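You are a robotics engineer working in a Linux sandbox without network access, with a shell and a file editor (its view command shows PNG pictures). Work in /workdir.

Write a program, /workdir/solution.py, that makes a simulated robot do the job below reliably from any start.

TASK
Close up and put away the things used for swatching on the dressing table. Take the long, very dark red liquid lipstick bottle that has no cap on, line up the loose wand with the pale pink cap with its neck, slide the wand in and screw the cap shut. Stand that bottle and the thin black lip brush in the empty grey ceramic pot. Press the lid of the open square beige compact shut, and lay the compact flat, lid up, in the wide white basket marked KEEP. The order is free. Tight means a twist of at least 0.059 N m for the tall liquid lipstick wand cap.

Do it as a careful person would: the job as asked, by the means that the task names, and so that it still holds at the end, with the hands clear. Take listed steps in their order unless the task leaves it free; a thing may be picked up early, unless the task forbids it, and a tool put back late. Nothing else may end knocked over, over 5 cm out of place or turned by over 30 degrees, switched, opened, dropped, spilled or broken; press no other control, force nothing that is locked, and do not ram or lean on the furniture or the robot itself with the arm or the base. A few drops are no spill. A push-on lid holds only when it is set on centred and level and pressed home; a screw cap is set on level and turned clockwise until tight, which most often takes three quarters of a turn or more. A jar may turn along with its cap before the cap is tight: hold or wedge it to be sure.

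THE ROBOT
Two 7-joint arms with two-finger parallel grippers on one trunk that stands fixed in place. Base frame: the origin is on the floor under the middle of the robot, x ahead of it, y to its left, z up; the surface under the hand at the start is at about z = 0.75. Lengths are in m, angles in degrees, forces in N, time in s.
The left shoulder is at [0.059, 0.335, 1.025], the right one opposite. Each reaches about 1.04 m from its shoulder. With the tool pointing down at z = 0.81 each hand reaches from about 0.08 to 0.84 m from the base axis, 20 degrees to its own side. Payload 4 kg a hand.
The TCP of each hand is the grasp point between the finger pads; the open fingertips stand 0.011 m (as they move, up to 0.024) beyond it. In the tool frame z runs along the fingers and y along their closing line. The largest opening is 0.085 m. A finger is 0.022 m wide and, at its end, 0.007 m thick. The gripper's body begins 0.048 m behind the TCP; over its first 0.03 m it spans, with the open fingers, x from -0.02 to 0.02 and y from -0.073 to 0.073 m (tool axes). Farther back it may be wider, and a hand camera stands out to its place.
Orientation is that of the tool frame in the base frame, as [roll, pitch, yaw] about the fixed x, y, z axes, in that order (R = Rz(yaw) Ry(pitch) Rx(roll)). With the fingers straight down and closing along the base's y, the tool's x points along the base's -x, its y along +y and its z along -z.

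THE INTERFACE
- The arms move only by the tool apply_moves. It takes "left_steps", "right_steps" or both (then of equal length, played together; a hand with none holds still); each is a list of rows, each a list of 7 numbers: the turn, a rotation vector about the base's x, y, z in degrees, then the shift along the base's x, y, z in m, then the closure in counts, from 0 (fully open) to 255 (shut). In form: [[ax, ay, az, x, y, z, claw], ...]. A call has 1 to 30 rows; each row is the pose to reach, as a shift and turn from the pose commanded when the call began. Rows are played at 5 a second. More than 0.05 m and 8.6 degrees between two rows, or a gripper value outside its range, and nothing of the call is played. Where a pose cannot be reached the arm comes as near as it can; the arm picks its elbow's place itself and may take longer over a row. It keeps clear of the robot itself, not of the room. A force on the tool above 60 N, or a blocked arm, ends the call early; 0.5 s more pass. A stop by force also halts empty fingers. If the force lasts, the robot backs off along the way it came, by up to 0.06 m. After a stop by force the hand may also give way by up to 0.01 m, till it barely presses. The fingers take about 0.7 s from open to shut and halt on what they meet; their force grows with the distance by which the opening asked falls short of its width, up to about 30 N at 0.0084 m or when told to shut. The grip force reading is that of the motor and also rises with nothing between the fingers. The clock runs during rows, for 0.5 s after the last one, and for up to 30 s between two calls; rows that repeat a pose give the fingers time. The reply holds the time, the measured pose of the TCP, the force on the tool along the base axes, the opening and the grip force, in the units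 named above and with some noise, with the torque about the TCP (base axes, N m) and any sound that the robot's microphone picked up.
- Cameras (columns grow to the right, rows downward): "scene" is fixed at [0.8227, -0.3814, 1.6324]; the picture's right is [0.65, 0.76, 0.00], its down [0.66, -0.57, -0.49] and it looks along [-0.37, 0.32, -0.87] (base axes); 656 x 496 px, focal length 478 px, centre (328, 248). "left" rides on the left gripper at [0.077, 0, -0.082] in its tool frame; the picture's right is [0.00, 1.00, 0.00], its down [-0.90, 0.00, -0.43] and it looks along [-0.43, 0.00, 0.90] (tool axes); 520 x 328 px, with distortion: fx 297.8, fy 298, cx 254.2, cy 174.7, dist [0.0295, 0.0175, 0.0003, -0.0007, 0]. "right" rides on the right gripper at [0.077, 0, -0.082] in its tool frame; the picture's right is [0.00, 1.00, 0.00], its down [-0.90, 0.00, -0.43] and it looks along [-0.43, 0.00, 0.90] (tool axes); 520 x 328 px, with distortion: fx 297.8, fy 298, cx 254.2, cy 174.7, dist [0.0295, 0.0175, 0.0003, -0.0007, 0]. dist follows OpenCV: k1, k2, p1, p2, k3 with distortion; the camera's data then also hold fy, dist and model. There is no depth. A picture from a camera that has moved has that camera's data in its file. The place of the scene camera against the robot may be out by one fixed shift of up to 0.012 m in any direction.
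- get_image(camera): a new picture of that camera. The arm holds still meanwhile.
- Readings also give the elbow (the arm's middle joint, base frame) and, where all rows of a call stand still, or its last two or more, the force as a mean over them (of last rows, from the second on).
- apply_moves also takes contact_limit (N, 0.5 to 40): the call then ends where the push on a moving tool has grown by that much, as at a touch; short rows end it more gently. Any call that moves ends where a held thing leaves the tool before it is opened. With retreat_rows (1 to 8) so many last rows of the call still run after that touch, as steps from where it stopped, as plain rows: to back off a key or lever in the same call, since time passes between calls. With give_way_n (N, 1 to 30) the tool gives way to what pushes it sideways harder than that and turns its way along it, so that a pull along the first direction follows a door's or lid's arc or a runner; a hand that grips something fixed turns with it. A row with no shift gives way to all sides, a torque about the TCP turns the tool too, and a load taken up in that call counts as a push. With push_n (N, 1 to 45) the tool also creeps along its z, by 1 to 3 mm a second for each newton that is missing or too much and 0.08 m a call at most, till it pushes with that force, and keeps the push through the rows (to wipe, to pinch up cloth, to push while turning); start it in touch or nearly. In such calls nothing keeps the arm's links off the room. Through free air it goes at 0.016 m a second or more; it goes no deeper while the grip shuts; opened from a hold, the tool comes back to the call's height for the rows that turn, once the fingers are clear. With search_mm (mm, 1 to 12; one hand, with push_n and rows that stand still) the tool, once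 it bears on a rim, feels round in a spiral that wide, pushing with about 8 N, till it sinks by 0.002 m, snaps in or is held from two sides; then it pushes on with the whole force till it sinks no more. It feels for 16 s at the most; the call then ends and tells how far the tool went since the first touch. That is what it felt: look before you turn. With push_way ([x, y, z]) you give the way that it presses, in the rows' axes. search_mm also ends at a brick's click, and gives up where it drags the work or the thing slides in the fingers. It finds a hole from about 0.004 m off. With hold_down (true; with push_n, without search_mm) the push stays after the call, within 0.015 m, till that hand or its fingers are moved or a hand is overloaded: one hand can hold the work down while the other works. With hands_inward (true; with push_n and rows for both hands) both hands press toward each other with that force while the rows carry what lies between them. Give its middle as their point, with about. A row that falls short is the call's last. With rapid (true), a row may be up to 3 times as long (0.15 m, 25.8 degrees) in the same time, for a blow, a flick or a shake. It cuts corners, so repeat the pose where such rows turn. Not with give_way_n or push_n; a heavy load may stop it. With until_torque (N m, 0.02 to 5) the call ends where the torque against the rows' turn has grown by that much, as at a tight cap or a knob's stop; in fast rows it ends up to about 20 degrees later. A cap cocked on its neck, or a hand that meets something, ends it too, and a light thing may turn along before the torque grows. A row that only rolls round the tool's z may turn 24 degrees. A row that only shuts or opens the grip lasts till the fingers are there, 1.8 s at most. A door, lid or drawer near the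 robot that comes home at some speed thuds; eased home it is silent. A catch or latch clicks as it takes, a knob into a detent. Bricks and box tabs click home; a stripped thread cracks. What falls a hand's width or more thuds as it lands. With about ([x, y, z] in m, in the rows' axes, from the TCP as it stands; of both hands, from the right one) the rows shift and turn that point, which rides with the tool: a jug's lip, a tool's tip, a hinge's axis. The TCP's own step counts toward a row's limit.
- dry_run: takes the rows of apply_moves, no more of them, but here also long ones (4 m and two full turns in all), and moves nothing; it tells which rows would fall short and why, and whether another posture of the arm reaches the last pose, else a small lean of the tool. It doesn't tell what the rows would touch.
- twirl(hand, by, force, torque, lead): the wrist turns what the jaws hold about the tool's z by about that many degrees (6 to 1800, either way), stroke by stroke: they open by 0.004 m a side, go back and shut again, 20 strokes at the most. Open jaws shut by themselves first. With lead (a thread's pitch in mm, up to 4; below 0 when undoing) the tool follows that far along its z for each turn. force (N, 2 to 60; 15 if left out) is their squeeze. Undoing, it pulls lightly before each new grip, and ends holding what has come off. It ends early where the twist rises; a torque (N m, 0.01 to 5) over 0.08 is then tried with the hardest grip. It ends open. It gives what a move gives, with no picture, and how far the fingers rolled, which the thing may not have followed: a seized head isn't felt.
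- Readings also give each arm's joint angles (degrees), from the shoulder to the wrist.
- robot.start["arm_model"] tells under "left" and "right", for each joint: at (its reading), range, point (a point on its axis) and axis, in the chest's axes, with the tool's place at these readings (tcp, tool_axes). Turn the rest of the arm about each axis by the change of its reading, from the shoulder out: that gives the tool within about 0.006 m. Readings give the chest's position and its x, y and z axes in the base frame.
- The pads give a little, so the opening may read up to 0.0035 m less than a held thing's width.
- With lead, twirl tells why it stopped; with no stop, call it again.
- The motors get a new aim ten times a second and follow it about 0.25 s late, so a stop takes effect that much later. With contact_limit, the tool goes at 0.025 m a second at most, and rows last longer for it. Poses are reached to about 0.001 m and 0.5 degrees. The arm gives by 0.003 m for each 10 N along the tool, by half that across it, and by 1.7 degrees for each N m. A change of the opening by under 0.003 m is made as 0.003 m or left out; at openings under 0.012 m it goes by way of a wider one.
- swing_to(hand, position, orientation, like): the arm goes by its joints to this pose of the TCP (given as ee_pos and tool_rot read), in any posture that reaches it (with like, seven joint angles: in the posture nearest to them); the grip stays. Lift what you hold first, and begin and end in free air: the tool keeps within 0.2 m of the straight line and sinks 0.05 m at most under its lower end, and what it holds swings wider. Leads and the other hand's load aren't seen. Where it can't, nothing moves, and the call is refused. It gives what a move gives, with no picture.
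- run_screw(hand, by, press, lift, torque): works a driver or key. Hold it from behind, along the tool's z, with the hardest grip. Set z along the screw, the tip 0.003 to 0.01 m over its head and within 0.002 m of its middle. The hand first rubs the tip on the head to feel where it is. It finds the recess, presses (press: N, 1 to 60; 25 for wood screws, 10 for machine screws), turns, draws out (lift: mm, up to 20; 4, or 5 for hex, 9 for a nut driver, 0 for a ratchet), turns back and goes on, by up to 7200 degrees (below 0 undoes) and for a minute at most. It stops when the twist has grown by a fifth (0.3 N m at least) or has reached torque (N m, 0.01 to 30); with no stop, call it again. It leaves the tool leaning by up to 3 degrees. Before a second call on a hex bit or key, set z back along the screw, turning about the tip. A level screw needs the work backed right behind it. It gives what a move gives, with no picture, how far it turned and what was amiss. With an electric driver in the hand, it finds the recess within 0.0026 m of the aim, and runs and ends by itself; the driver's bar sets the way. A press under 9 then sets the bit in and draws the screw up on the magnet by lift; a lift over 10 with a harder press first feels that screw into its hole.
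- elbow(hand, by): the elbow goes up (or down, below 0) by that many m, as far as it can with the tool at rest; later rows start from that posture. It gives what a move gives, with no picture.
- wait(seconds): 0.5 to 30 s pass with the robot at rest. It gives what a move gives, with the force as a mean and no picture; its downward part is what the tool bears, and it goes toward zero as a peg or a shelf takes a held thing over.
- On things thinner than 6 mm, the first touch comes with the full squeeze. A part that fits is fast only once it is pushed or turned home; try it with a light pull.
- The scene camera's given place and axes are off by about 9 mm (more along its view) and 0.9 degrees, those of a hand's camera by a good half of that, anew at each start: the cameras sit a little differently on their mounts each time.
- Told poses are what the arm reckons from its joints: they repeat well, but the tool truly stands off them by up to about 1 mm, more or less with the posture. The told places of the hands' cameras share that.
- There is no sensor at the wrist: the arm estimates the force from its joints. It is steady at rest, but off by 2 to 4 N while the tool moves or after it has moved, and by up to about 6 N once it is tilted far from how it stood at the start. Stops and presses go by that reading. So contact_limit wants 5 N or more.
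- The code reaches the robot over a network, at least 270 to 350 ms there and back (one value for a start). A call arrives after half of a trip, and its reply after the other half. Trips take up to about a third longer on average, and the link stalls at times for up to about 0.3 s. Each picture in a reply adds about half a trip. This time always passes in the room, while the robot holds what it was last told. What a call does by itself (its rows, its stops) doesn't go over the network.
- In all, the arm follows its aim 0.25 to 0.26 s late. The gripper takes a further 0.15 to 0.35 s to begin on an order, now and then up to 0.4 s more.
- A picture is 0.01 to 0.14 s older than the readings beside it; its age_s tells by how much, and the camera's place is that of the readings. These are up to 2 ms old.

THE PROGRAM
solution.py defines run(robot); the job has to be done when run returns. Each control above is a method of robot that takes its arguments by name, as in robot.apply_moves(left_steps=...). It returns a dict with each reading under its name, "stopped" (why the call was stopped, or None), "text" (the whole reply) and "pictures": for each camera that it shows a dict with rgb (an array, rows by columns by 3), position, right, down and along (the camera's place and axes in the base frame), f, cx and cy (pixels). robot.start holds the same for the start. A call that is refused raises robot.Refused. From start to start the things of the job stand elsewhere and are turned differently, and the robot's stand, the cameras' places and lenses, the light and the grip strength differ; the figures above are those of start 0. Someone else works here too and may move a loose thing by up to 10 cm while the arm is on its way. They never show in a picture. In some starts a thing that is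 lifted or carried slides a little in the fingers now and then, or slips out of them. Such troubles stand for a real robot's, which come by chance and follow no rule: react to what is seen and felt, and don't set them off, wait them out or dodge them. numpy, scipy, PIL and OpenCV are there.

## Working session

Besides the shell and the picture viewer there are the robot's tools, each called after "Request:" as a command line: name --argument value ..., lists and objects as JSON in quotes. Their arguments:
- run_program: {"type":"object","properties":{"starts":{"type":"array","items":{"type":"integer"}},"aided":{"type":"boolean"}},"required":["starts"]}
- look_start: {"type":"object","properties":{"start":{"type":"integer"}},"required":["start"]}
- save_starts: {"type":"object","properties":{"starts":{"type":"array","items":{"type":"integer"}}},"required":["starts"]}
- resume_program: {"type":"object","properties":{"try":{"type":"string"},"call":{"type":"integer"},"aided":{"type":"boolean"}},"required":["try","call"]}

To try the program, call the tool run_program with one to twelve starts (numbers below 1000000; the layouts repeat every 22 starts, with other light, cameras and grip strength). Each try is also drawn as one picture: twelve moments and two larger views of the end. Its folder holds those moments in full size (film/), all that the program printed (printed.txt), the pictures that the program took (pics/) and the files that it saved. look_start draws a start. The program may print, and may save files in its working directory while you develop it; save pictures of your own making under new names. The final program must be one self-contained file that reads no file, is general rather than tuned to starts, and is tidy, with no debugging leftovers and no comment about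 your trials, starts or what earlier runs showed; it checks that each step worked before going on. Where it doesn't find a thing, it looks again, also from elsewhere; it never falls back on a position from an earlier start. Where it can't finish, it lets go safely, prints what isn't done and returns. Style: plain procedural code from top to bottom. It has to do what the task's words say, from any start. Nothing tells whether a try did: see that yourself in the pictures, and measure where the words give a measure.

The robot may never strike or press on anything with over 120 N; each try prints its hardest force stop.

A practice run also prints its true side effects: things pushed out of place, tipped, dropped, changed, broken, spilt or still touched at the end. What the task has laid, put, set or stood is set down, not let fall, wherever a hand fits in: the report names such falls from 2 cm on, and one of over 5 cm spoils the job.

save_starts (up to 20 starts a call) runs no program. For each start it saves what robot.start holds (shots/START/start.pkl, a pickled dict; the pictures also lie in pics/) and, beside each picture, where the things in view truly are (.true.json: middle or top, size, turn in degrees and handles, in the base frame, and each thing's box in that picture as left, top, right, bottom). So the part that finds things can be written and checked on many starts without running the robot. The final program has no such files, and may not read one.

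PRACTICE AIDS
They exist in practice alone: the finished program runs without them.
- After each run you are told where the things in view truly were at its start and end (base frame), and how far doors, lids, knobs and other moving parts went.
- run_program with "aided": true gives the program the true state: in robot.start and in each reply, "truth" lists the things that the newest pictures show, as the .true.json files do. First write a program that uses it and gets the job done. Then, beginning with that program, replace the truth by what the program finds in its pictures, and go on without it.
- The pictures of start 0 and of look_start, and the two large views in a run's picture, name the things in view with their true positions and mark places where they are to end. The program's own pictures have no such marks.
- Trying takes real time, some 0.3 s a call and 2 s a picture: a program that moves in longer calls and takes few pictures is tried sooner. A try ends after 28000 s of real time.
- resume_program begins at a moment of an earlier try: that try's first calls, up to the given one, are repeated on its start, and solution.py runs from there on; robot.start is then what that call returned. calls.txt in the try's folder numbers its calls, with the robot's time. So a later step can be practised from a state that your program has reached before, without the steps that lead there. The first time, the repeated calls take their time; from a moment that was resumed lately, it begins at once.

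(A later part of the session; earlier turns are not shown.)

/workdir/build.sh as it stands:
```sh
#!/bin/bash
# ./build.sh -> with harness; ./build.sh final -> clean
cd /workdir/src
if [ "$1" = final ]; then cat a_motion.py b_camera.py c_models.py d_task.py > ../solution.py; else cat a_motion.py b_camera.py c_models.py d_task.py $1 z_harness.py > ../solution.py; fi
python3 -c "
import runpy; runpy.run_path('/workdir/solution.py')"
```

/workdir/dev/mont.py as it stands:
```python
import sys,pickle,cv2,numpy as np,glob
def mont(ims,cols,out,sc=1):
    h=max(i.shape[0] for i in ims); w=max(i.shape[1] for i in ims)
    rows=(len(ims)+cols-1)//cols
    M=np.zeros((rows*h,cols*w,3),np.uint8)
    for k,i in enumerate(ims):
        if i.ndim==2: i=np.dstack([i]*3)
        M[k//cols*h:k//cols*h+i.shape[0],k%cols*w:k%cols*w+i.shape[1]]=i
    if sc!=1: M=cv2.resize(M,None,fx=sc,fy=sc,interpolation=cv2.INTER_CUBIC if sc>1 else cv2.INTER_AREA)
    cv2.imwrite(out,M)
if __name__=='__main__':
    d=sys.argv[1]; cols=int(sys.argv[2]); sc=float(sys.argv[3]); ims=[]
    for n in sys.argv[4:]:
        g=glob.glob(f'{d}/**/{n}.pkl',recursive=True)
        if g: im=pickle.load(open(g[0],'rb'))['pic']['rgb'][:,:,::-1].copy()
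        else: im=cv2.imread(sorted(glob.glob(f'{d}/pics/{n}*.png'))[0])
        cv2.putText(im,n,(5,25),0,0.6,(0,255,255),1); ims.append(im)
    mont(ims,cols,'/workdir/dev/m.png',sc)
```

Request:
run_program --starts '[187,188,189,190,191,192,193,194,195,196,197]'

```text
start 187: the program ran to its end; ended at 504 s after 224 calls; force stops 0; side effects: none; picture: runs/028_start187/film.png
truly, at the start (base frame, m): lip brush middle [0.353, -0.23, 0.753], turned -90.0 degrees; brush pot top [0.57, -0.304, 0.754], turned -48.0 degrees; tall liquid lipstick middle [0.384, 0.1, 0.758], turned -90.0 degrees; blush compact lid middle [0.311, 0.022, 0.793], turned to 80.0 degrees (shut 0.0, open 135.0); blush compact middle [0.342, 0.02, 0.754], turned 87.0 degrees; keep basket top [0.64, 0.05, 0.752], turned -89.0 degrees; brush pot middle [0.57, -0.304, 0.792], turned -48.0 degrees; tall liquid lipstick wand cap middle [0.435, 0.24, 0.758], turned -90.0 degrees; keep basket middle [0.64, 0.05, 0.778], turned -89.0 degrees; cooler door middle [0.737, -0.365, 0.88], turned to 0.0 degrees (shut 0.0, open 115.0); round liquid lipstick wand cap middle [0.61, 0.382, 0.758], turned -139.0 degrees; round liquid lipstick middle [0.596, 0.399, 0.758], turned -139.0 degrees; swatch tile middle [0.735, 0.293, 0.753], turned 0.0 degrees; lipstick carton middle [0.609, 0.498, 0.792], turned -86.0 degrees; lipstick carton middle [0.636, 0.5, 0.792], turned -86.0 degrees; desk calendar middle [0.82, -0.205, 0.785], turned -90.0 degrees
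truly, at the end (base frame, m): lip brush middle [0.554, -0.302, 0.818], turned 70.0 degrees; brush pot top [0.57, -0.304, 0.754], turned -48.0 degrees; tall liquid lipstick middle [0.565, -0.295, 0.8], turned 31.0 degrees; blush compact lid middle [0.617, 0.071, 0.764], turned to -0.0 degrees (shut 0.0, open 135.0); blush compact middle [0.617, 0.071, 0.757], turned -178.0 degrees; keep basket top [0.64, 0.05, 0.752], turned -89.0 degrees; tall liquid lipstick wand cap middle [0.565, -0.295, 0.813], turned -96.0 degrees; brush pot middle [0.57, -0.304, 0.792], turned -48.0 degrees; cooler door middle [0.737, -0.365, 0.88], turned to 0.0 degrees (shut 0.0, open 115.0); lip stain basket middle [0.615, 0.6, 0.778], turned -86.0 degrees; swatch tile middle [0.735, 0.293, 0.753], turned 0.0 degrees; square lip stain middle [0.634, 0.666, 0.8], turned -174.0 degrees
truly, parts that move: blush compact lid turns from 0 (shut) to 135 (open) degrees: 80 at the start, -0 to 80 on the way, -0 at the end; cooler door turns from 0 (shut) to 115 (open) degrees: 0 at the start, 0 to 0 on the way, 0 at the end; parcel scale tare button slides from 0 (shut) to 2 (open) mm: -0 at the start, -0 to -0 on the way, -0 at the end
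Done.

start 188: the program ran to its end; ended at 732 s after 314 calls; force stops 0; side effects: none; picture: runs/028_start188/film.png
truly, at the start (base frame, m): lip brush middle [0.353, -0.18, 0.753], turned -90.0 degrees; brush pot top [0.708, -0.121, 0.754], turned 70.0 degrees; tall liquid lipstick middle [0.384, 0.15, 0.758], turned -90.0 degrees; blush compact lid middle [0.435, -0.097, 0.793], turned to 80.0 degrees (shut 0.0, open 135.0); blush compact middle [0.458, -0.075, 0.754], turned 134.0 degrees; keep basket top [0.6, 0.115, 0.752], turned 8.0 degrees; keep basket middle [0.6, 0.115, 0.778], turned 8.0 degrees; cooler door middle [0.737, -0.315, 0.88], turned to 0.0 degrees (shut 0.0, open 115.0); tall liquid lipstick wand cap middle [0.435, 0.29, 0.758], turned -90.0 degrees; brush pot middle [0.708, -0.121, 0.792], turned 70.0 degrees; round liquid lipstick wand cap middle [0.61, 0.432, 0.758], turned -139.0 degrees; swatch tile middle [0.735, 0.343, 0.753], turned 0.0 degrees; round liquid lipstick middle [0.595, 0.449, 0.758], turned -139.0 degrees; parcel scale tare button middle [0.779, -0.03, 0.769], slid to -0.0 (shut 0.0, open 0.002); desk calendar middle [0.82, -0.155, 0.785], turned -90.0 degrees; cosmetics cooler middle [0.855, -0.315, 0.875], turned -90.0 degrees
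truly, at the end (base frame, m): lip brush middle [0.693, -0.129, 0.819], turned -45.0 degrees; brush pot top [0.708, -0.121, 0.754], turned 70.0 degrees; tall liquid lipstick middle [0.704, -0.114, 0.8], turned 94.0 degrees; blush compact lid middle [0.595, 0.116, 0.764], turned to -0.0 degrees (shut 0.0, open 135.0); blush compact middle [0.595, 0.116, 0.757], turned -83.0 degrees; keep basket top [0.6, 0.115, 0.752], turned 7.0 degrees; cooler door middle [0.737, -0.315, 0.88], turned to 0.0 degrees (shut 0.0, open 115.0); keep basket middle [0.6, 0.115, 0.778], turned 7.0 degrees; tall liquid lipstick wand cap middle [0.704, -0.114, 0.813], turned 0.0 degrees; brush pot middle [0.708, -0.121, 0.792], turned 70.0 degrees
truly, parts that move: blush compact lid turns from 0 (shut) to 135 (open) degrees: 80 at the start, -0 to 80 on the way, -0 at the end; cooler door turns from 0 (shut) to 115 (open) degrees: 0 at the start, 0 to 0 on the way, 0 at the end; parcel scale tare button slides from 0 (shut) to 2 (open) mm: -0 at the start, -0 to -0 on the way, -0 at the end
Done.

start 189: the program ran to its end; ended at 483 s after 223 calls; force stops 0; side effects: none; picture: runs/028_start189/film.png
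truly, at the start (base frame, m): lip brush middle [0.403, -0.28, 0.753], turned -90.0 degrees; brush pot top [0.621, -0.237, 0.754], turned -11.0 degrees; tall liquid lipstick middle [0.434, 0.05, 0.758], turned -90.0 degrees; blush compact lid middle [0.517, -0.075, 0.793], turned to 80.0 degrees (shut 0.0, open 135.0); blush compact middle [0.49, -0.059, 0.754], turned -121.0 degrees; keep basket top [0.651, 0.025, 0.752], turned 83.0 degrees; tall liquid lipstick wand cap middle [0.485, 0.19, 0.758], turned -90.0 degrees; brush pot middle [0.621, -0.237, 0.792], turned -11.0 degrees; cooler door middle [0.787, -0.415, 0.88], turned to 0.0 degrees (shut 0.0, open 115.0); keep basket middle [0.651, 0.025, 0.778], turned 83.0 degrees; round liquid lipstick wand cap middle [0.66, 0.332, 0.758], turned -139.0 degrees; round liquid lipstick middle [0.645, 0.349, 0.758], turned -139.0 degrees; lipstick carton flap middle [0.659, 0.448, 0.832], turned to -0.0 degrees (shut 0.0, open 170.0); lipstick carton flap middle [0.685, 0.45, 0.832], turned to -0.0 degrees (shut 0.0, open 170.0); swatch tile middle [0.785, 0.243, 0.753], turned 0.0 degrees; lipstick carton middle [0.659, 0.448, 0.792], turned -86.0 degrees
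truly, at the end (base frame, m): lip brush middle [0.606, -0.236, 0.818], turned 87.0 degrees; brush pot top [0.62, -0.233, 0.754], turned -8.0 degrees; tall liquid lipstick middle [0.618, -0.227, 0.8], turned 60.0 degrees; blush compact lid middle [0.637, 0.067, 0.764], turned to -0.0 degrees (shut 0.0, open 135.0); blush compact middle [0.637, 0.067, 0.757], turned -96.0 degrees; keep basket top [0.651, 0.025, 0.752], turned 83.0 degrees; tall liquid lipstick wand cap middle [0.618, -0.227, 0.813], turned -65.0 degrees; lipstick carton flap middle [0.659, 0.448, 0.832], turned to -0.0 degrees (shut 0.0, open 170.0); clear-topped lipstick cap middle [0.649, 0.47, 0.803], turned -86.0 degrees; clear-topped lipstick cap middle [0.649, 0.489, 0.803], turned -86.0 degrees; lipstick carton flap middle [0.685, 0.45, 0.832], turned to -0.0 degrees (shut 0.0, open 170.0); clear-topped lipstick cap middle [0.646, 0.511, 0.803], turned -86.0 degrees; lipstick carton middle [0.659, 0.448, 0.792], turned -86.0 degrees; brush pot middle [0.62, -0.233, 0.792], turned -8.0 degrees; round liquid lipstick middle [0.645, 0.349, 0.758], turned -139.0 degrees; clear-topped lipstick cap middle [0.67, 0.491, 0.803], turned -90.0 degrees
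truly, parts that move: blush compact lid turns from 0 (shut) to 135 (open) degrees: 80 at the start, -0 to 80 on the way, -0 at the end; cooler door turns from 0 (shut) to 115 (open) degrees: 0 at the start, 0 to 0 on the way, 0 at the end; lipstick carton flap turns from 0 (shut) to 170 (open) degrees: -0 at the start, -0 to -0 on the way, -0 at the end; lipstick carton flap turns from 0 (shut) to 170 (open) degrees: -0 at the start, -0 to -0 on the way, -0 at the end; lipstick twist barrel turns from 0 (shut) to 360 (open) degrees: -0 at the start, -0 to -0 on the way, -0 at the end; make-up remover spray trigger turns from 0 (shut) to 20 (open) degrees: -0 at the start, -0 to -0 on the way, -0 at the end; right unit top drawer slides from 0 (shut) to 400 (open) mm: 0 at the start, 0 to 0 on the way, 0 at the end; lipstick carton flap turns from 0 (shut) to 170 (open) degrees: -0 at the start, -0 to -0 on the way, -0 at the end
Done.

start 190: the program ran to its end; ended at 602 s after 281 calls; force stops 0; side effects: none; picture: runs/028_start190/film.png
truly, at the start (base frame, m): lip brush middle [0.403, -0.28, 0.753], turned -90.0 degrees; brush pot top [0.702, -0.358, 0.754], turned -115.0 degrees; tall liquid lipstick middle [0.434, 0.05, 0.758], turned -90.0 degrees; blush compact lid middle [0.469, -0.178, 0.793], turned to 80.0 degrees (shut 0.0, open 135.0); blush compact middle [0.497, -0.192, 0.754], turned 63.0 degrees; keep basket top [0.698, 0.05, 0.752], turned -90.0 degrees; tall liquid lipstick wand cap middle [0.485, 0.19, 0.758], turned -90.0 degrees; brush pot middle [0.702, -0.358, 0.792], turned -115.0 degrees; cooler door middle [0.787, -0.415, 0.88], turned to 0.0 degrees (shut 0.0, open 115.0); keep basket middle [0.698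, 0.05, 0.778], turned -90.0 degrees
truly, at the end (base frame, m): lip brush middle [0.711, -0.367, 0.817], turned -15.0 degrees; tall liquid lipstick middle [0.695, -0.347, 0.8], turned 44.0 degrees; blush compact lid middle [0.714, 0.07, 0.764], turned to -0.0 degrees (shut 0.0, open 135.0); blush compact middle [0.714, 0.07, 0.757], turned 90.0 degrees; keep basket top [0.698, 0.05, 0.752], turned -90.0 degrees; lipstick carton flap middle [0.659, 0.448, 0.832], turned to -0.0 degrees (shut 0.0, open 170.0); clear-topped lipstick cap middle [0.65, 0.47, 0.803], turned -86.0 degrees; tall liquid lipstick wand cap middle [0.695, -0.347, 0.813], turned -12.0 degrees; clear-topped lipstick cap middle [0.649, 0.489, 0.803], turned -86.0 degrees; lipstick carton flap middle [0.686, 0.45, 0.832], turned to -0.0 degrees (shut 0.0, open 170.0); clear-topped lipstick cap middle [0.646, 0.511, 0.803], turned -86.0 degrees; lipstick carton middle [0.659, 0.448, 0.792], turned -86.0 degrees; round liquid lipstick middle [0.646, 0.349, 0.758], turned -139.0 degrees; clear-topped lipstick cap middle [0.67, 0.491, 0.803], turned -90.0 degrees; clear-topped lipstick cap middle [0.668, 0.509, 0.803], turned -91.0 degrees; lipstick carton middle [0.686, 0.45, 0.792], turned -86.0 degrees
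truly, parts that move: blush compact lid turns from 0 (shut) to 135 (open) degrees: 80 at the start, -0 to 80 on the way, -0 at the end; cooler door turns from 0 (shut) to 115 (open) degrees: 0 at the start, 0 to 0 on the way, 0 at the end; lipstick carton flap turns from 0 (shut) to 170 (open) degrees: -0 at the start, -0 to -0 on the way, -0 at the end; lipstick carton flap turns from 0 (shut) to 170 (open) degrees: -0 at the start, -0 to -0 on the way, -0 at the end; right unit top drawer slides from 0 (shut) to 400 (open) mm: 0 at the start, 0 to 0 on the way, 0 at the end; lipstick carton flap turns from 0 (shut) to 170 (open) degrees: -0 at the start, -0 to -0 on the way, -0 at the end; parcel scale tare button slides from 0 (shut) to 2 (open) mm: -0 at the start, -0 to -0 on the way, -0 at the end
Done.

start 191: the program ran to its end; ended at 512 s after 225 calls; force stops 0; side effects: none; picture: runs/028_start191/film.png
truly, at the start (base frame, m): lip brush middle [0.403, -0.23, 0.753], turned -90.0 degrees; brush pot top [0.689, -0.232, 0.754], turned -140.0 degrees; tall liquid lipstick middle [0.434, 0.1, 0.758], turned -90.0 degrees; blush compact lid middle [0.461, 0.013, 0.793], turned to 80.0 degrees (shut 0.0, open 135.0); blush compact middle [0.479, -0.012, 0.754], turned 36.0 degrees; keep basket top [0.698, 0.1, 0.752], turned -90.0 degrees; brush pot middle [0.689, -0.232, 0.792], turned -140.0 degrees; tall liquid lipstick wand cap middle [0.485, 0.24, 0.758], turned -90.0 degrees; keep basket middle [0.698, 0.1, 0.778], turned -90.0 degrees; cooler door middle [0.787, -0.365, 0.88], turned to 0.0 degrees (shut 0.0, open 115.0); round liquid lipstick wand cap middle [0.66, 0.382, 0.758], turned -139.0 degrees; round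 liquid lipstick middle [0.646, 0.399, 0.758], turned -139.0 degrees; swatch tile middle [0.785, 0.293, 0.753], turned 0.0 degrees; parcel scale tare button middle [0.829, -0.08, 0.769], slid to -0.0 (shut 0.0, open 0.002); desk calendar middle [0.87, -0.205, 0.785], turned -90.0 degrees; lipstick carton middle [0.659, 0.498, 0.792], turned -86.0 degrees
truly, at the end (base frame, m): lip brush middle [0.687, -0.247, 0.819], turned 22.0 degrees; brush pot top [0.688, -0.23, 0.754], turned -141.0 degrees; tall liquid lipstick middle [0.685, -0.224, 0.8], turned 76.0 degrees; blush compact lid middle [0.679, 0.14, 0.764], turned to -0.0 degrees (shut 0.0, open 135.0); blush compact middle [0.679, 0.14, 0.757], turned -180.0 degrees; keep basket top [0.699, 0.1, 0.752], turned -90.0 degrees; round liquid lipstick middle [0.646, 0.399, 0.758], turned -139.0 degrees; tall liquid lipstick wand cap middle [0.685, -0.224, 0.813], turned 15.0 degrees; round liquid lipstick wand cap middle [0.66, 0.382, 0.758], turned -139.0 degrees; brush pot middle [0.688, -0.23, 0.792], turned -141.0 degrees; give away basket middle [0.48, 0.7, 0.778], turned -90.0 degrees; lip stain basket middle [0.665, 0.6, 0.778], turned -86.0 degrees; square lip stain middle [0.684, 0.666, 0.8], turned -174.0 degrees; swatch tile middle [0.785, 0.293, 0.753], turned 0.0 degrees
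truly, parts that move: blush compact lid turns from 0 (shut) to 135 (open) degrees: 80 at the start, -0 to 80 on the way, -0 at the end; cooler door turns from 0 (shut) to 115 (open) degrees: 0 at the start, 0 to 0 on the way, 0 at the end; parcel scale tare button slides from 0 (shut) to 2 (open) mm: -0 at the start, -0 to -0 on the way, -0 at the end; camera power key slides from 0 (shut) to 2 (open) mm: -0 at the start, -0 to -0 on the way, -0 at the end; video camera turns from 0 (shut) to 40 (open) degrees: 0 at the start, 0 to 0 on the way, 0 at the end; camera record key slides from 0 (shut) to 2 (open) mm: -0 at the start, -0 to -0 on the way, -0 at the end
Done.

start 192: the program ran to its end; ended at 569 s after 260 calls; force stops 0; side effects: none; picture: runs/028_start192/film.png
truly, at the start (base frame, m): lip brush middle [0.353, -0.28, 0.753], turned -90.0 degrees; brush pot top [0.624, -0.283, 0.754], turned -102.0 degrees; tall liquid lipstick middle [0.384, 0.05, 0.758], turned -90.0 degrees; blush compact lid middle [0.588, -0.136, 0.793], turned to 80.0 degrees (shut 0.0, open 135.0); blush compact middle [0.557, -0.138, 0.754], turned -87.0 degrees; keep basket top [0.648, 0.05, 0.752], turned -90.0 degrees; brush pot middle [0.624, -0.283, 0.792], turned -102.0 degrees; cooler door middle [0.737, -0.415, 0.88], turned to 0.0 degrees (shut 0.0, open 115.0); tall liquid lipstick wand cap middle [0.435, 0.19, 0.758], turned -90.0 degrees; keep basket middle [0.648, 0.05, 0.778], turned -90.0 degrees; desk calendar middle [0.82, -0.255, 0.785], turned -90.0 degrees; cosmetics cooler middle [0.855, -0.415, 0.875], turned -90.0 degrees; round liquid lipstick wand cap middle [0.61, 0.332, 0.758], turned -139.0 degrees; round liquid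 lipstick middle [0.595, 0.349, 0.758], turned -139.0 degrees; swatch tile middle [0.735, 0.243, 0.753], turned 0.0 degrees
truly, at the end (base frame, m): lip brush middle [0.604, -0.269, 0.827], turned 45.0 degrees; brush pot top [0.624, -0.282, 0.754], turned -102.0 degrees; tall liquid lipstick middle [0.623, -0.277, 0.8], turned 62.0 degrees; blush compact lid middle [0.67, 0.03, 0.764], turned to -0.0 degrees (shut 0.0, open 135.0); blush compact middle [0.67, 0.03, 0.757], turned 180.0 degrees; keep basket top [0.648, 0.05, 0.752], turned -90.0 degrees; tall liquid lipstick wand cap middle [0.623, -0.277, 0.813], turned -42.0 degrees; round liquid lipstick middle [0.595, 0.349, 0.758], turned -139.0 degrees; brush pot middle [0.624, -0.282, 0.792], turned -102.0 degrees; round liquid lipstick wand cap middle [0.61, 0.332, 0.758], turned -139.0 degrees; cooler door middle [0.737, -0.415, 0.88], turned to 0.0 degrees (shut 0.0, open 115.0); give away basket middle [0.43, 0.65, 0.778], turned -90.0 degrees; swatch tile middle [0.735, 0.243, 0.753], turned 0.0 degrees
truly, parts that move: blush compact lid turns from 0 (shut) to 135 (open) degrees: 80 at the start, -0 to 80 on the way, -0 at the end; cooler door turns from 0 (shut) to 115 (open) degrees: 0 at the start, 0 to 0 on the way, 0 at the end; lipstick carton flap turns from 0 (shut) to 170 (open) degrees: -0 at the start, -0 to -0 on the way, -0 at the end; lipstick carton flap turns from 0 (shut) to 170 (open) degrees: -0 at the start, -0 to -0 on the way, -0 at the end; lipstick carton flap turns from 0 (shut) to 170 (open) degrees: -0 at the start, -0 to -0 on the way, -0 at the end; parcel scale tare button slides from 0 (shut) to 2 (open) mm: -0 at the start, -0 to -0 on the way, -0 at the end
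Done.

start 193: the program ran to its end; ended at 512 s after 230 calls; force stops 0; side effects: none; picture: runs/028_start193/film.png
truly, at the start (base frame, m): lip brush middle [0.403, -0.28, 0.753], turned -90.0 degrees; brush pot top [0.647, -0.215, 0.754], turned -167.0 degrees; tall liquid lipstick middle [0.434, 0.05, 0.758], turned -90.0 degrees; blush compact lid middle [0.378, 0.023, 0.793], turned to 80.0 degrees (shut 0.0, open 135.0); blush compact middle [0.378, -0.008, 0.754], turned 0.0 degrees; keep basket top [0.654, 0.015, 0.752], turned -71.0 degrees; tall liquid lipstick wand cap middle [0.485, 0.19, 0.758], turned -90.0 degrees; brush pot middle [0.647, -0.215, 0.792], turned -167.0 degrees; keep basket middle [0.654, 0.015, 0.778], turned -71.0 degrees; round liquid lipstick wand cap middle [0.66, 0.332, 0.758], turned -139.0 degrees; round liquid lipstick middle [0.646, 0.349, 0.758], turned -139.0 degrees; lipstick carton flap middle [0.659, 0.448, 0.832], turned to -0.0 degrees (shut 0.0, open 170.0); lipstick carton flap middle [0.686, 0.45, 0.832], turned to -0.0 degrees (shut 0.0, open 170.0); cooler door middle [0.787, -0.415, 0.88], turned to 0.0 degrees (shut 0.0, open 115.0); swatch tile middle [0.785, 0.243, 0.753], turned 0.0 degrees; lipstick carton middle [0.659, 0.448, 0.792], turned -86.0 degrees
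truly, at the end (base frame, m): lip brush middle [0.658, -0.217, 0.817], turned 63.0 degrees; tall liquid lipstick middle [0.642, -0.202, 0.8], turned 166.0 degrees; lipstick carton flap middle [0.659, 0.448, 0.832], turned to -0.0 degrees (shut 0.0, open 170.0); clear-topped lipstick cap middle [0.65, 0.47, 0.803], turned -86.0 degrees; clear-topped lipstick cap middle [0.649, 0.489, 0.803], turned -86.0 degrees; lipstick carton flap middle [0.686, 0.45, 0.832], turned to -0.0 degrees (shut 0.0, open 170.0); tall liquid lipstick wand cap middle [0.642, -0.202, 0.813], turned -37.0 degrees; clear-topped lipstick cap middle [0.646, 0.511, 0.803], turned -86.0 degrees; lipstick carton middle [0.659, 0.448, 0.792], turned -86.0 degrees; round liquid lipstick middle [0.646, 0.349, 0.758], turned -139.0 degrees; clear-topped lipstick cap middle [0.67, 0.491, 0.803], turned -90.0 degrees; clear-topped lipstick cap middle [0.668, 0.509, 0.803], turned -91.0 degrees; lipstick carton middle [0.686, 0.45, 0.792], turned -86.0 degrees; brush pot middle [0.645, -0.213, 0.792], turned -171.0 degrees; round lip stain middle [0.651, 0.556, 0.801], turned 6.0 degrees; clear-topped lipstick cap middle [0.69, 0.494, 0.803], turned -86.0 degrees
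truly, parts that move: blush compact lid turns from 0 (shut) to 135 (open) degrees: 80 at the start, -0 to 80 on the way, -0 at the end; lipstick carton flap turns from 0 (shut) to 170 (open) degrees: -0 at the start, -0 to -0 on the way, -0 at the end; lipstick carton flap turns from 0 (shut) to 170 (open) degrees: -0 at the start, -0 to -0 on the way, -0 at the end; cooler door turns from 0 (shut) to 115 (open) degrees: 0 at the start, 0 to 0 on the way, 0 at the end; lipstick twist barrel turns from 0 (shut) to 360 (open) degrees: -0 at the start, -0 to -0 on the way, -0 at the end; make-up remover spray trigger turns from 0 (shut) to 20 (open) degrees: -0 at the start, -0 to -0 on the way, -0 at the end; right unit top drawer slides from 0 (shut) to 400 (open) mm: 0 at the start, 0 to 0 on the way, 0 at the end; lipstick carton flap turns from 0 (shut) to 170 (open) degrees: -0 at the start, -0 to -0 on the way, -0 at the end
Done.

start 194: the program ran to its end; ended at 510 s after 224 calls; force stops 0; side effects: brush pot was pushed out of place; picture: runs/028_start194/film.png
truly, at the start (base frame, m): lip brush middle [0.453, -0.18, 0.753], turned -90.0 degrees; brush pot top [0.745, -0.066, 0.754], turned -172.0 degrees; tall liquid lipstick middle [0.484, 0.15, 0.758], turned -90.0 degrees; blush compact lid middle [0.621, -0.139, 0.793], turned to 80.0 degrees (shut 0.0, open 135.0); blush compact middle [0.649, -0.124, 0.754], turned 118.0 degrees; keep basket top [0.738, 0.139, 0.752], turned 82.0 degrees; tall liquid lipstick wand cap middle [0.535, 0.29, 0.758], turned -90.0 degrees; keep basket middle [0.738, 0.139, 0.778], turned 82.0 degrees; round liquid lipstick wand cap middle [0.71, 0.432, 0.758], turned -139.0 degrees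; round liquid lipstick middle [0.695, 0.449, 0.758], turned -139.0 degrees; brush pot middle [0.745, -0.066, 0.792], turned -172.0 degrees
truly, at the end (base frame, m): lip brush middle [0.754, -0.04, 0.817], turned 92.0 degrees; tall liquid lipstick middle [0.766, -0.028, 0.8], turned 64.0 degrees; blush compact lid middle [0.759, 0.138, 0.764], turned to -0.0 degrees (shut 0.0, open 135.0); blush compact middle [0.759, 0.138, 0.757], turned 173.0 degrees; keep basket top [0.739, 0.139, 0.752], turned 82.0 degrees; round liquid lipstick middle [0.695, 0.449, 0.758], turned -139.0 degrees; round liquid lipstick wand cap middle [0.71, 0.432, 0.758], turned -139.0 degrees; cooler door middle [0.837, -0.315, 0.88], turned to 0.0 degrees (shut 0.0, open 115.0)
truly, parts that move: blush compact lid turns from 0 (shut) to 135 (open) degrees: 80 at the start, -0 to 80 on the way, -0 at the end; lipstick carton flap turns from 0 (shut) to 170 (open) degrees: -0 at the start, -0 to -0 on the way, -0 at the end; lipstick carton flap turns from 0 (shut) to 170 (open) degrees: -0 at the start, -0 to -0 on the way, -0 at the end; cooler door turns from 0 (shut) to 115 (open) degrees: 0 at the start, 0 to 0 on the way, 0 at the end; parcel scale tare button slides from 0 (shut) to 2 (open) mm: -0 at the start, -0 to -0 on the way, -0 at the end; make-up remover spray trigger turns from 0 (shut) to 20 (open) degrees: -0 at the start, -0 to -0 on the way, -0 at the end
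Done.

start 195: the program ran to its end; ended at 533 s after 238 calls; force stops 0; side effects: none; picture: runs/028_start195/film.png
truly, at the start (base frame, m): lip brush middle [0.403, -0.18, 0.753], turned -90.0 degrees; brush pot top [0.71, -0.157, 0.754], turned -65.0 degrees; tall liquid lipstick middle [0.434, 0.15, 0.758], turned -90.0 degrees; blush compact lid middle [0.432, 0.064, 0.793], turned to 80.0 degrees (shut 0.0, open 135.0); blush compact middle [0.401, 0.066, 0.754], turned -94.0 degrees; keep basket top [0.698, 0.15, 0.752], turned -90.0 degrees; tall liquid lipstick wand cap middle [0.485, 0.29, 0.758], turned -90.0 degrees; keep basket middle [0.698, 0.15, 0.778], turned -90.0 degrees; round liquid lipstick wand cap middle [0.66, 0.432, 0.758], turned -139.0 degrees; round liquid lipstick middle [0.646, 0.449, 0.758], turned -139.0 degrees; lipstick carton flap middle [0.659, 0.548, 0.832], turned to -0.0 degrees (shut 0.0, open 170.0); brush pot middle [0.71, -0.157, 0.792], turned -65.0 degrees; lipstick carton flap middle [0.686, 0.55, 0.832], turned to -0.0 degrees (shut 0.0, open 170.0); lipstick carton middle [0.659, 0.548, 0.792], turned -86.0 degrees; clear-topped lipstick cap middle [0.65, 0.57, 0.803], turned -86.0 degrees; lipstick twist barrel middle [0.65, 0.57, 0.8], turned to -0.0 degrees (shut 0.0, open 360.0)
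truly, at the end (base frame, m): lip brush middle [0.687, -0.16, 0.827], turned 63.0 degrees; brush pot top [0.71, -0.156, 0.754], turned -66.0 degrees; tall liquid lipstick middle [0.704, -0.147, 0.8], turned 177.0 degrees; blush compact lid middle [0.681, 0.172, 0.764], turned to -0.0 degrees (shut 0.0, open 135.0); blush compact middle [0.681, 0.172, 0.757], turned 0.0 degrees; keep basket top [0.698, 0.15, 0.752], turned -90.0 degrees; round liquid lipstick middle [0.646, 0.449, 0.758], turned -139.0 degrees; round liquid lipstick wand cap middle [0.66, 0.432, 0.758], turned -139.0 degrees; lipstick carton middle [0.659, 0.548, 0.792], turned -86.0 degrees; cooler door middle [0.787, -0.315, 0.88], turned to 0.0 degrees (shut 0.0, open 115.0); tall liquid lipstick wand cap middle [0.704, -0.147, 0.813], turned -7.0 degrees; brush pot middle [0.71, -0.156, 0.792], turned -66.0 degrees; keep basket middle [0.698, 0.15, 0.778], turned -90.0 degrees; lip stain basket middle [0.665, 0.65, 0.778], turned -86.0 degrees; give away basket middle [0.48, 0.75, 0.778], turned -90.0 degrees; swatch tile middle [0.785, 0.343, 0.753], turned 0.0 degrees
truly, parts that move: blush compact lid turns from 0 (shut) to 135 (open) degrees: 80 at the start, -0 to 80 on the way, -0 at the end; lipstick carton flap turns from 0 (shut) to 170 (open) degrees: -0 at the start, -0 to -0 on the way, -0 at the end; lipstick carton flap turns from 0 (shut) to 170 (open) degrees: -0 at the start, -0 to -0 on the way, -0 at the end; lipstick twist barrel turns from 0 (shut) to 360 (open) degrees: -0 at the start, -0 to -0 on the way, -0 at the end; cooler door turns from 0 (shut) to 115 (open) degrees: 0 at the start, 0 to 0 on the way, 0 at the end; parcel scale tare button slides from 0 (shut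) to 2 (open) mm: -0 at the start, -0 to -0 on the way, -0 at the end
Done.

start 196: the program ran to its end; ended at 568 s after 240 calls; force stops 0; side effects: none; picture: runs/028_start196/film.png
truly, at the start (base frame, m): lip brush middle [0.403, -0.18, 0.753], turned -90.0 degrees; tall liquid lipstick middle [0.434, 0.15, 0.758], turned -90.0 degrees; blush compact lid middle [0.426, -0.102, 0.793], turned to 80.0 degrees (shut 0.0, open 135.0); blush compact middle [0.449, -0.081, 0.754], turned 132.0 degrees; keep basket top [0.674, 0.05, 0.752], turned 100.0 degrees; tall liquid lipstick wand cap middle [0.485, 0.29, 0.758], turned -90.0 degrees; brush pot middle [0.611, -0.177, 0.792], turned -124.0 degrees; cooler door middle [0.787, -0.315, 0.88], turned to 0.0 degrees (shut 0.0, open 115.0); keep basket middle [0.674, 0.05, 0.778], turned 100.0 degrees; round liquid lipstick wand cap middle [0.66, 0.432, 0.758], turned -139.0 degrees; round liquid lipstick middle [0.645, 0.449, 0.758], turned -139.0 degrees; swatch tile middle [0.785, 0.343, 0.753], turned 0.0 degrees; right unit top drawer middle [0.605, -0.24, 0.612], slid to 0.0 (shut 0.0, open 0.4); cosmetics cooler middle [0.905, -0.315, 0.875], turned -90.0 degrees; lipstick carton middle [0.659, 0.548, 0.792], turned -86.0 degrees; desk calendar middle [0.87, -0.155, 0.785], turned -90.0 degrees
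truly, at the end (base frame, m): lip brush middle [0.588, -0.179, 0.824], turned 79.0 degrees; tall liquid lipstick middle [0.604, -0.168, 0.8], turned 72.0 degrees; blush compact lid middle [0.643, 0.089, 0.764], turned to -0.0 degrees (shut 0.0, open 135.0); blush compact middle [0.643, 0.089, 0.757], turned -81.0 degrees; keep basket top [0.675, 0.05, 0.752], turned 99.0 degrees; tall liquid lipstick wand cap middle [0.604, -0.168, 0.813], turned -10.0 degrees; round liquid lipstick middle [0.645, 0.449, 0.758], turned -139.0 degrees; lipstick carton flap middle [0.659, 0.548, 0.832], turned to -0.0 degrees (shut 0.0, open 170.0); brush pot middle [0.61, -0.176, 0.792], turned -126.0 degrees; round liquid lipstick wand cap middle [0.66, 0.432, 0.758], turned -139.0 degrees; clear-topped lipstick cap middle [0.649, 0.57, 0.803], turned -86.0 degrees; lipstick carton flap middle [0.685, 0.55, 0.832], turned to -0.0 degrees (shut 0.0, open 170.0); lipstick carton middle [0.659, 0.548, 0.792], turned -86.0 degrees; clear-topped lipstick cap middle [0.649, 0.589, 0.803], turned -86.0 degrees; clear-topped lipstick cap middle [0.646, 0.611, 0.803], turned -86.0 degrees; lipstick carton middle [0.685, 0.55, 0.792], turned -86.0 degrees
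truly, parts that move: blush compact lid turns from 0 (shut) to 135 (open) degrees: 80 at the start, -0 to 80 on the way, -0 at the end; cooler door turns from 0 (shut) to 115 (open) degrees: 0 at the start, 0 to 0 on the way, 0 at the end; right unit top drawer slides from 0 (shut) to 400 (open) mm: 0 at the start, 0 to 0 on the way, 0 at the end; parcel scale tare button slides from 0 (shut) to 2 (open) mm: -0 at the start, -0 to -0 on the way, -0 at the end; make-up remover spray trigger turns from 0 (shut) to 20 (open) degrees: -0 at the start, -0 to -0 on the way, -0 at the end; right unit second drawer slides from 0 (shut) to 400 (open) mm: 0 at the start, 0 to 0 on the way, 0 at the end; lipstick carton flap turns from 0 (shut) to 170 (open) degrees: -0 at the start, -0 to -0 on the way, -0 at the end; lipstick carton flap turns from 0 (shut) to 170 (open) degrees: -0 at the start, -0 to -0 on the way, -0 at the end
Done.

start 197: the program ran to its end; ended at 517 s after 224 calls; force stops 0; side effects: none; picture: runs/028_start197/film.png
truly, at the start (base frame, m): lip brush middle [0.453, -0.23, 0.753], turned -90.0 degrees; brush pot top [0.786, -0.14, 0.754], turned 155.0 degrees; tall liquid lipstick middle [0.484, 0.1, 0.758], turned -90.0 degrees; blush compact lid middle [0.575, -0.167, 0.793], turned to 80.0 degrees (shut 0.0, open 135.0); blush compact middle [0.544, -0.169, 0.754], turned -86.0 degrees; keep basket top [0.696, 0.066, 0.752], turned 105.0 degrees; tall liquid lipstick wand cap middle [0.535, 0.24, 0.758], turned -90.0 degrees; keep basket middle [0.696, 0.066, 0.778], turned 105.0 degrees; cooler door middle [0.837, -0.365, 0.88], turned to 0.0 degrees (shut 0.0, open 115.0)
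truly, at the end (base frame, m): lip brush middle [0.798, -0.135, 0.817], turned 61.0 degrees; tall liquid lipstick middle [0.777, -0.132, 0.8], turned 75.0 degrees; blush compact lid middle [0.694, 0.067, 0.764], turned to -0.0 degrees (shut 0.0, open 135.0); blush compact middle [0.694, 0.067, 0.757], turned -75.0 degrees; keep basket top [0.696, 0.066, 0.752], turned 105.0 degrees; round liquid lipstick middle [0.696, 0.399, 0.758], turned -139.0 degrees; round liquid lipstick wand cap middle [0.71, 0.382, 0.758], turned -139.0 degrees; cooler door middle [0.837, -0.365, 0.88], turned to 0.0 degrees (shut 0.0, open 115.0)
truly, parts that move: blush compact lid turns from 0 (shut) to 135 (open) degrees: 80 at the start, -0 to 80 on the way, -0 at the end; cooler door turns from 0 (shut) to 115 (open) degrees: 0 at the start, 0 to 0 on the way, 0 at the end; lipstick carton flap turns from 0 (shut) to 170 (open) degrees: -0 at the start, -0 to -0 on the way, -0 at the end; lipstick carton flap turns from 0 (shut) to 170 (open) degrees: -0 at the start, -0 to -0 on the way, -0 at the end; lipstick twist barrel turns from 0 (shut) to 360 (open) degrees: -0 at the start, -0 to -0 on the way, -0 at the end; parcel scale tare button slides from 0 (shut) to 2 (open) mm: -0 at the start, -0 to -0 on the way, -0 at the end
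Done.
```

View /workdir/runs/028_start194/film.png

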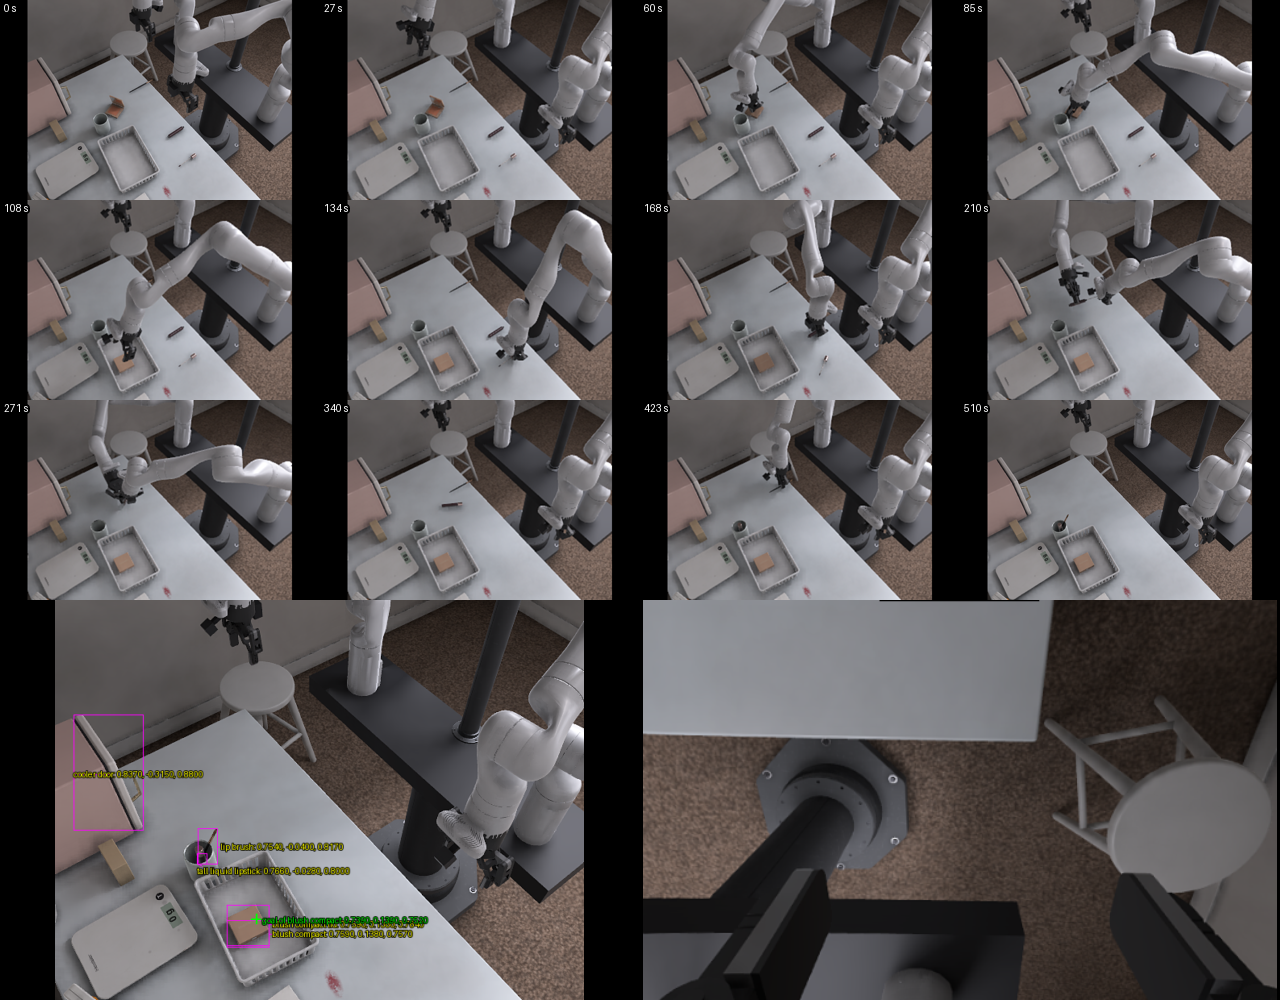

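```bash
cd /workdir && ls runs/028_start194 && ls runs/028_start194/pics | grep png | tr '\n' ' ' && sed -n 150,230p runs/028_start194/calls.txt | cut -c1-220
```

```text
calls.txt
film
film.png
pics
printed.txt
solution.py
000_left.png 000_right.png 000_scene.png 006_left.png 009_left.png 013_right.png 015_right.png 018_right.png 021_right.png 035_right.png 038_right.png 042_left.png 046_left.png 066_left.png 070_left.png 072_left.png 076_left.png 094_left.png 101_right.png 114_left.png 127_left.png 128_right.png 130_left.png 131_right.png 143_left.png 144_right.png 180_right.png 182_right.png 184_right.png 187_right.png 199_right.png 204_right.png 210_right.png 214_right.png 216_right.png 219_right.png 236_right.png 248_right.png 253_right.png 259_right.png 262_right.png 266_left.png 150 353.9 s apply_moves
151 354.2 s get_image
152 356.5 s apply_moves
153 358.3 s apply_moves
154 360.9 s apply_moves
155 361.9 s apply_moves
156 363.6 s apply_moves
157 364.9 s apply_moves
158 370.2 s apply_moves
159 371.6 s apply_moves
160 374.4 s apply_moves
161 376.4 s apply_moves
162 376.8 s get_image
163 380.0 s apply_moves
164 384.6 s apply_moves
165 387.2 s apply_moves
166 387.6 s get_image
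167 389.3 s apply_moves
168 391.8 s apply_moves
169 393.2 s apply_moves
170 398.5 s apply_moves
171 399.9 s apply_moves
172 400.2 s get_image
173 405.0 s apply_moves
174 408.4 s apply_moves
175 408.8 s get_image
176 411.5 s apply_moves
177 411.9 s get_image
178 414.8 s apply_moves
179 416.1 s apply_moves
180 416.4 s get_image
181 418.7 s apply_moves
182 420.5 s apply_moves
183 422.9 s apply_moves
184 424.0 s apply_moves
185 425.6 s apply_moves
186 427.4 s apply_moves
187 429.4 s apply_moves
188 430.5 s apply_moves
189 433.0 s apply_moves
190 434.1 s apply_moves
191 435.5 s apply_moves
192 437.0 s apply_moves
193 438.7 s apply_moves
194 440.9 s apply_moves
195 442.1 s apply_moves
196 442.5 s get_image
197 445.5 s apply_moves
198 447.4 s apply_moves
199 449.7 s apply_moves
200 450.8 s apply_moves
201 452.4 s apply_moves
202 453.7 s apply_moves
203 459.0 s apply_moves
204 460.3 s apply_moves
205 463.9 s apply_moves
206 466.2 s apply_moves
207 466.5 s get_image
208 468.8 s apply_moves
209 474.1 s apply_moves
210 476.7 s apply_moves
211 477.1 s get_image
212 479.1 s apply_moves
213 481.6 s apply_moves
214 483.0 s apply_moves
215 488.3 s apply_moves
216 489.7 s apply_moves
217 490.1 s get_image
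218 494.3 s apply_moves
219 498.1 s apply_moves
220 498.4 s get_image
221 502.6 s apply_moves
222 506.2 s apply_moves
223 506.5 s get_image
224 510.1 s apply_moves
```

```bash
cd /workdir && ls runs/028_start194/film && sed -n 28,52p runs/028_start194/calls.txt && cd dev && python3 mont.py ../runs/028_start194 3 1 035_right.png 038_right.png 042_left.png 046_left.png 066_left.png 070_left.png; cd .. && ./build.sh
```

```text
00_0s.png
01_27s.png
02_60s.png
03_85s.png
04_108s.png
05_134s.png
06_168s.png
07_210s.png
08_271s.png
09_340s.png
10_423s.png
11_510s.png
28 66.2 s apply_moves
29 66.5 s get_image
30 69.5 s apply_moves
31 72.3 s apply_moves
32 72.7 s get_image
33 76.4 s apply_moves
34 77.7 s apply_moves
35 78.0 s get_image
36 80.2 s apply_moves
37 82.1 s apply_moves
38 84.8 s apply_moves
39 85.9 s apply_moves
40 88.0 s apply_moves
41 89.8 s apply_moves
42 96.2 s apply_moves
43 99.3 s apply_moves
44 101.9 s apply_moves
45 103.0 s apply_moves
46 104.4 s apply_moves
47 106.0 s apply_moves
48 107.8 s apply_moves
49 109.6 s apply_moves
50 110.0 s get_image
51 114.2 s apply_moves
52 117.2 s apply_movesTraceback (most recent call last):
  File "/workdir/dev/mont.py", line 16, in <module>
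    else: im=cv2.imread(sorted(glob.glob(f'{d}/pics/{n}*.png'))[0])
                        ~~~~~~~~~~~~~~~~~~~~~~~~~~~~~~~~~~~~~~~^^^
IndexError: list index out of range
```

Request:
run_program --starts '[194]' --aided true

```text
start 194: the program ran to its end; ended at 547 s after 242 calls; force stops 0; side effects: none; picture: runs/029_start194/film.png
truly, at the start (base frame, m): lip brush middle [0.453, -0.18, 0.753], turned -90.0 degrees; brush pot top [0.745, -0.066, 0.754], turned -172.0 degrees; tall liquid lipstick middle [0.484, 0.15, 0.758], turned -90.0 degrees; blush compact lid middle [0.621, -0.139, 0.793], turned to 80.0 degrees (shut 0.0, open 135.0); blush compact middle [0.649, -0.124, 0.754], turned 118.0 degrees; keep basket top [0.738, 0.139, 0.752], turned 82.0 degrees; tall liquid lipstick wand cap middle [0.535, 0.29, 0.758], turned -90.0 degrees; keep basket middle [0.738, 0.139, 0.778], turned 82.0 degrees; round liquid lipstick wand cap middle [0.71, 0.432, 0.758], turned -139.0 degrees; round liquid lipstick middle [0.695, 0.449, 0.758], turned -139.0 degrees; brush pot middle [0.745, -0.066, 0.792], turned -172.0 degrees
truly, at the end (base frame, m): lip brush middle [0.756, -0.069, 0.817], turned 43.0 degrees; tall liquid lipstick middle [0.743, -0.054, 0.8], turned 57.0 degrees; blush compact lid middle [0.757, 0.14, 0.764], turned to -0.0 degrees (shut 0.0, open 135.0); blush compact middle [0.757, 0.14, 0.757], turned 83.0 degrees; keep basket top [0.738, 0.139, 0.752], turned 82.0 degrees; round liquid lipstick middle [0.695, 0.449, 0.758], turned -139.0 degrees; round liquid lipstick wand cap middle [0.71, 0.432, 0.758], turned -139.0 degrees; cooler door middle [0.837, -0.315, 0.88], turned to 0.0 degrees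 (shut 0.0, open 115.0)
truly, parts that move: blush compact lid turns from 0 (shut) to 135 (open) degrees: 80 at the start, -0 to 80 on the way, -0 at the end; lipstick carton flap turns from 0 (shut) to 170 (open) degrees: -0 at the start, -0 to -0 on the way, -0 at the end; lipstick carton flap turns from 0 (shut) to 170 (open) degrees: -0 at the start, -0 to -0 on the way, -0 at the end; cooler door turns from 0 (shut) to 115 (open) degrees: 0 at the start, 0 to 0 on the way, 0 at the end; parcel scale tare button slides from 0 (shut) to 2 (open) mm: -0 at the start, -0 to -0 on the way, -0 at the end; make-up remover spray trigger turns from 0 (shut) to 20 (open) degrees: -0 at the start, -0 to -0 on the way, -0 at the end
Done.
```

```bash
cd /workdir && grep -nE "^ ?(3[0-9]|4[0-9]) |compact_plan|find_edge" runs/029_start194/log.txt | cut -c1-260; cd dev; python3 mont.py ../runs/028_start194 3 1 035 038 042 046 066 070
cat > /workdir/solution.py <<'E'
def run(robot):
    s = robot.start
    print({k: s[k] for k in s if k.startswith("left") or k == "stopped"})
    for c in ("scene", "left"):
        r = robot.get_image(camera=c)
        for t in r["truth"]:
            if t["name"] in ("brush pot", "blush compact"): print(c, t["name"], t["centre"] if "centre" in t else t, t.get("yaw"), t.get("tilt"))
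E
```

```text
15:    = find_edge ((.,.)) -> 0.4040 
41: 30 t72  r attempt>stow_compact>locate>confirm>look_down>make_room>park>travel p[0.4205,-0.3801,1.0007] F[1.2,1.4,-0.6] w0.0851/0.1 j[-14,10,-7,103,1,65,7]  
42: 31 t76  l attempt>stow_compact>locate>confirm>look_down>travel p[0.6877,0.1425,1.0643] F[0.3,0.4,-1.3] w0.0851/0.0 j[28,31,13,66,0,59,-18]  
43: 32 PIC left attempt>stow_compact>locate>confirm>look_down>look>photograph 
45:    = compact_plan () -> (left,20,([0.655,-0.1222,0.75],[0.4594,-0.8882,0.0]),([0.7571,0.1385,0.752],[0.9911,-0.1331,0.0])) 
46: 33 t80  l attempt>stow_compact>take>travel p[0.657,-0.1249,0.879] F[-0.7,-0.4,-0.6] w0.0851/0.1 j[29,57,-10,47,0,57,29]  
47: 34 t82  l attempt>stow_compact>take>travel p[0.6558,-0.1255,0.8246] F[-1.3,1.5,-0.5] w0.0851/0.1 j[29,60,-10,51,0,50,30]  
48: 35 PIC left attempt>stow_compact>take>look>photograph 
51: 36 t84  l attempt>stow_compact>take p[0.6542,-0.125,0.7944] F[0.0,-1.3,0.5] w0.0851/0.0 j[29,62,-9,54,0,45,28]   cmp((0.619,-0.033,0.754),118.0,0)
52: 37 t86  l attempt>stow_compact>take>feel p[0.6533,-0.1239,0.774] F[-1.8,0.8,-0.9] w0.0851/0.0 j[29,63,-10,54,0,44,29]  
53: 38 t89  l attempt>stow_compact>take>feel p[0.6544,-0.1247,0.7652] F[-0.1,-0.9,2.6] w0.0823/1.4 j[29,64,-10,54,0,43,29] STOP:stopped in row 9 (left hand): the force on the tool changed  
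55: 39 t90  l attempt>stow_compact>take p[0.6528,-0.1247,0.7704] F[-0.3,-0.4,-0.7] w0.0823/0.1 j[29,64,-10,54,0,43,29]  
56: 40 t92  l attempt>stow_compact>take>set_fingers p[0.6533,-0.1265,0.7762] F[-3.1,-0.8,6.2] w0.0/31.3 j[29,63,-10,54,0,44,29]  {'right_mean force': [0.73, 1.52, -0.7]}
57: 41 t95  l attempt>stow_compact>take>release>set_fingers p[0.6532,-0.1261,0.7761] F[-0.4,-0.8,-0.5] w0.0794/0.1 j[29,63,-10,54,0,44,29]  {'right_mean force': [0.8, 1.63, -0.83]}
60: 42 t97  l attempt>free_hands>park>travel>rise p[0.6532,-0.125,0.8743] F[-1.6,-0.4,0.3] w0.0794/0.1 j[29,57,-10,49,0,56,28]  
61: 43 t101  l attempt>free_hands>park>travel p[0.4209,0.3793,1.0001] F[0.1,-0.1,-0.2] w0.0794/0.1 j[0,10,8,104,-1,65,9]  
62: 44 t105  r attempt>stow_compact>locate>confirm>look_down>travel p[0.6165,-0.1234,0.9229] F[0.5,0.7,-1.2] w0.0851/0.1 j[24,31,-1,94,21,33,-41]  
63: 45 PIC right attempt>stow_compact>locate>confirm>look_down>look>photograph 
65: 46 t107  r attempt>stow_compact>locate>confirm>look_down>travel p[0.5879,-0.0321,0.9234] F[0.9,0.5,-0.4] w0.0851/0.1 j[37,33,0,89,23,39,-52]  
66: 47 PIC right attempt>stow_compact>locate>confirm>look_down>look>photograph 
68: 48 t110  r attempt>stow_compact>look_down>travel p[0.5869,-0.0307,0.9225] F[1.5,0.1,-0.2] w0.0851/0.1 j[37,33,0,89,23,38,-52]  
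69: 49 PIC right attempt>stow_compact>look_down>look>photograph 
76:    = compact_plan () -> (left,20,([0.6223,-0.032,0.75],[0.8899,0.4561,0.0]),([0.7575,0.139,0.752],[0.9911,-0.1331,0.0])) 
```

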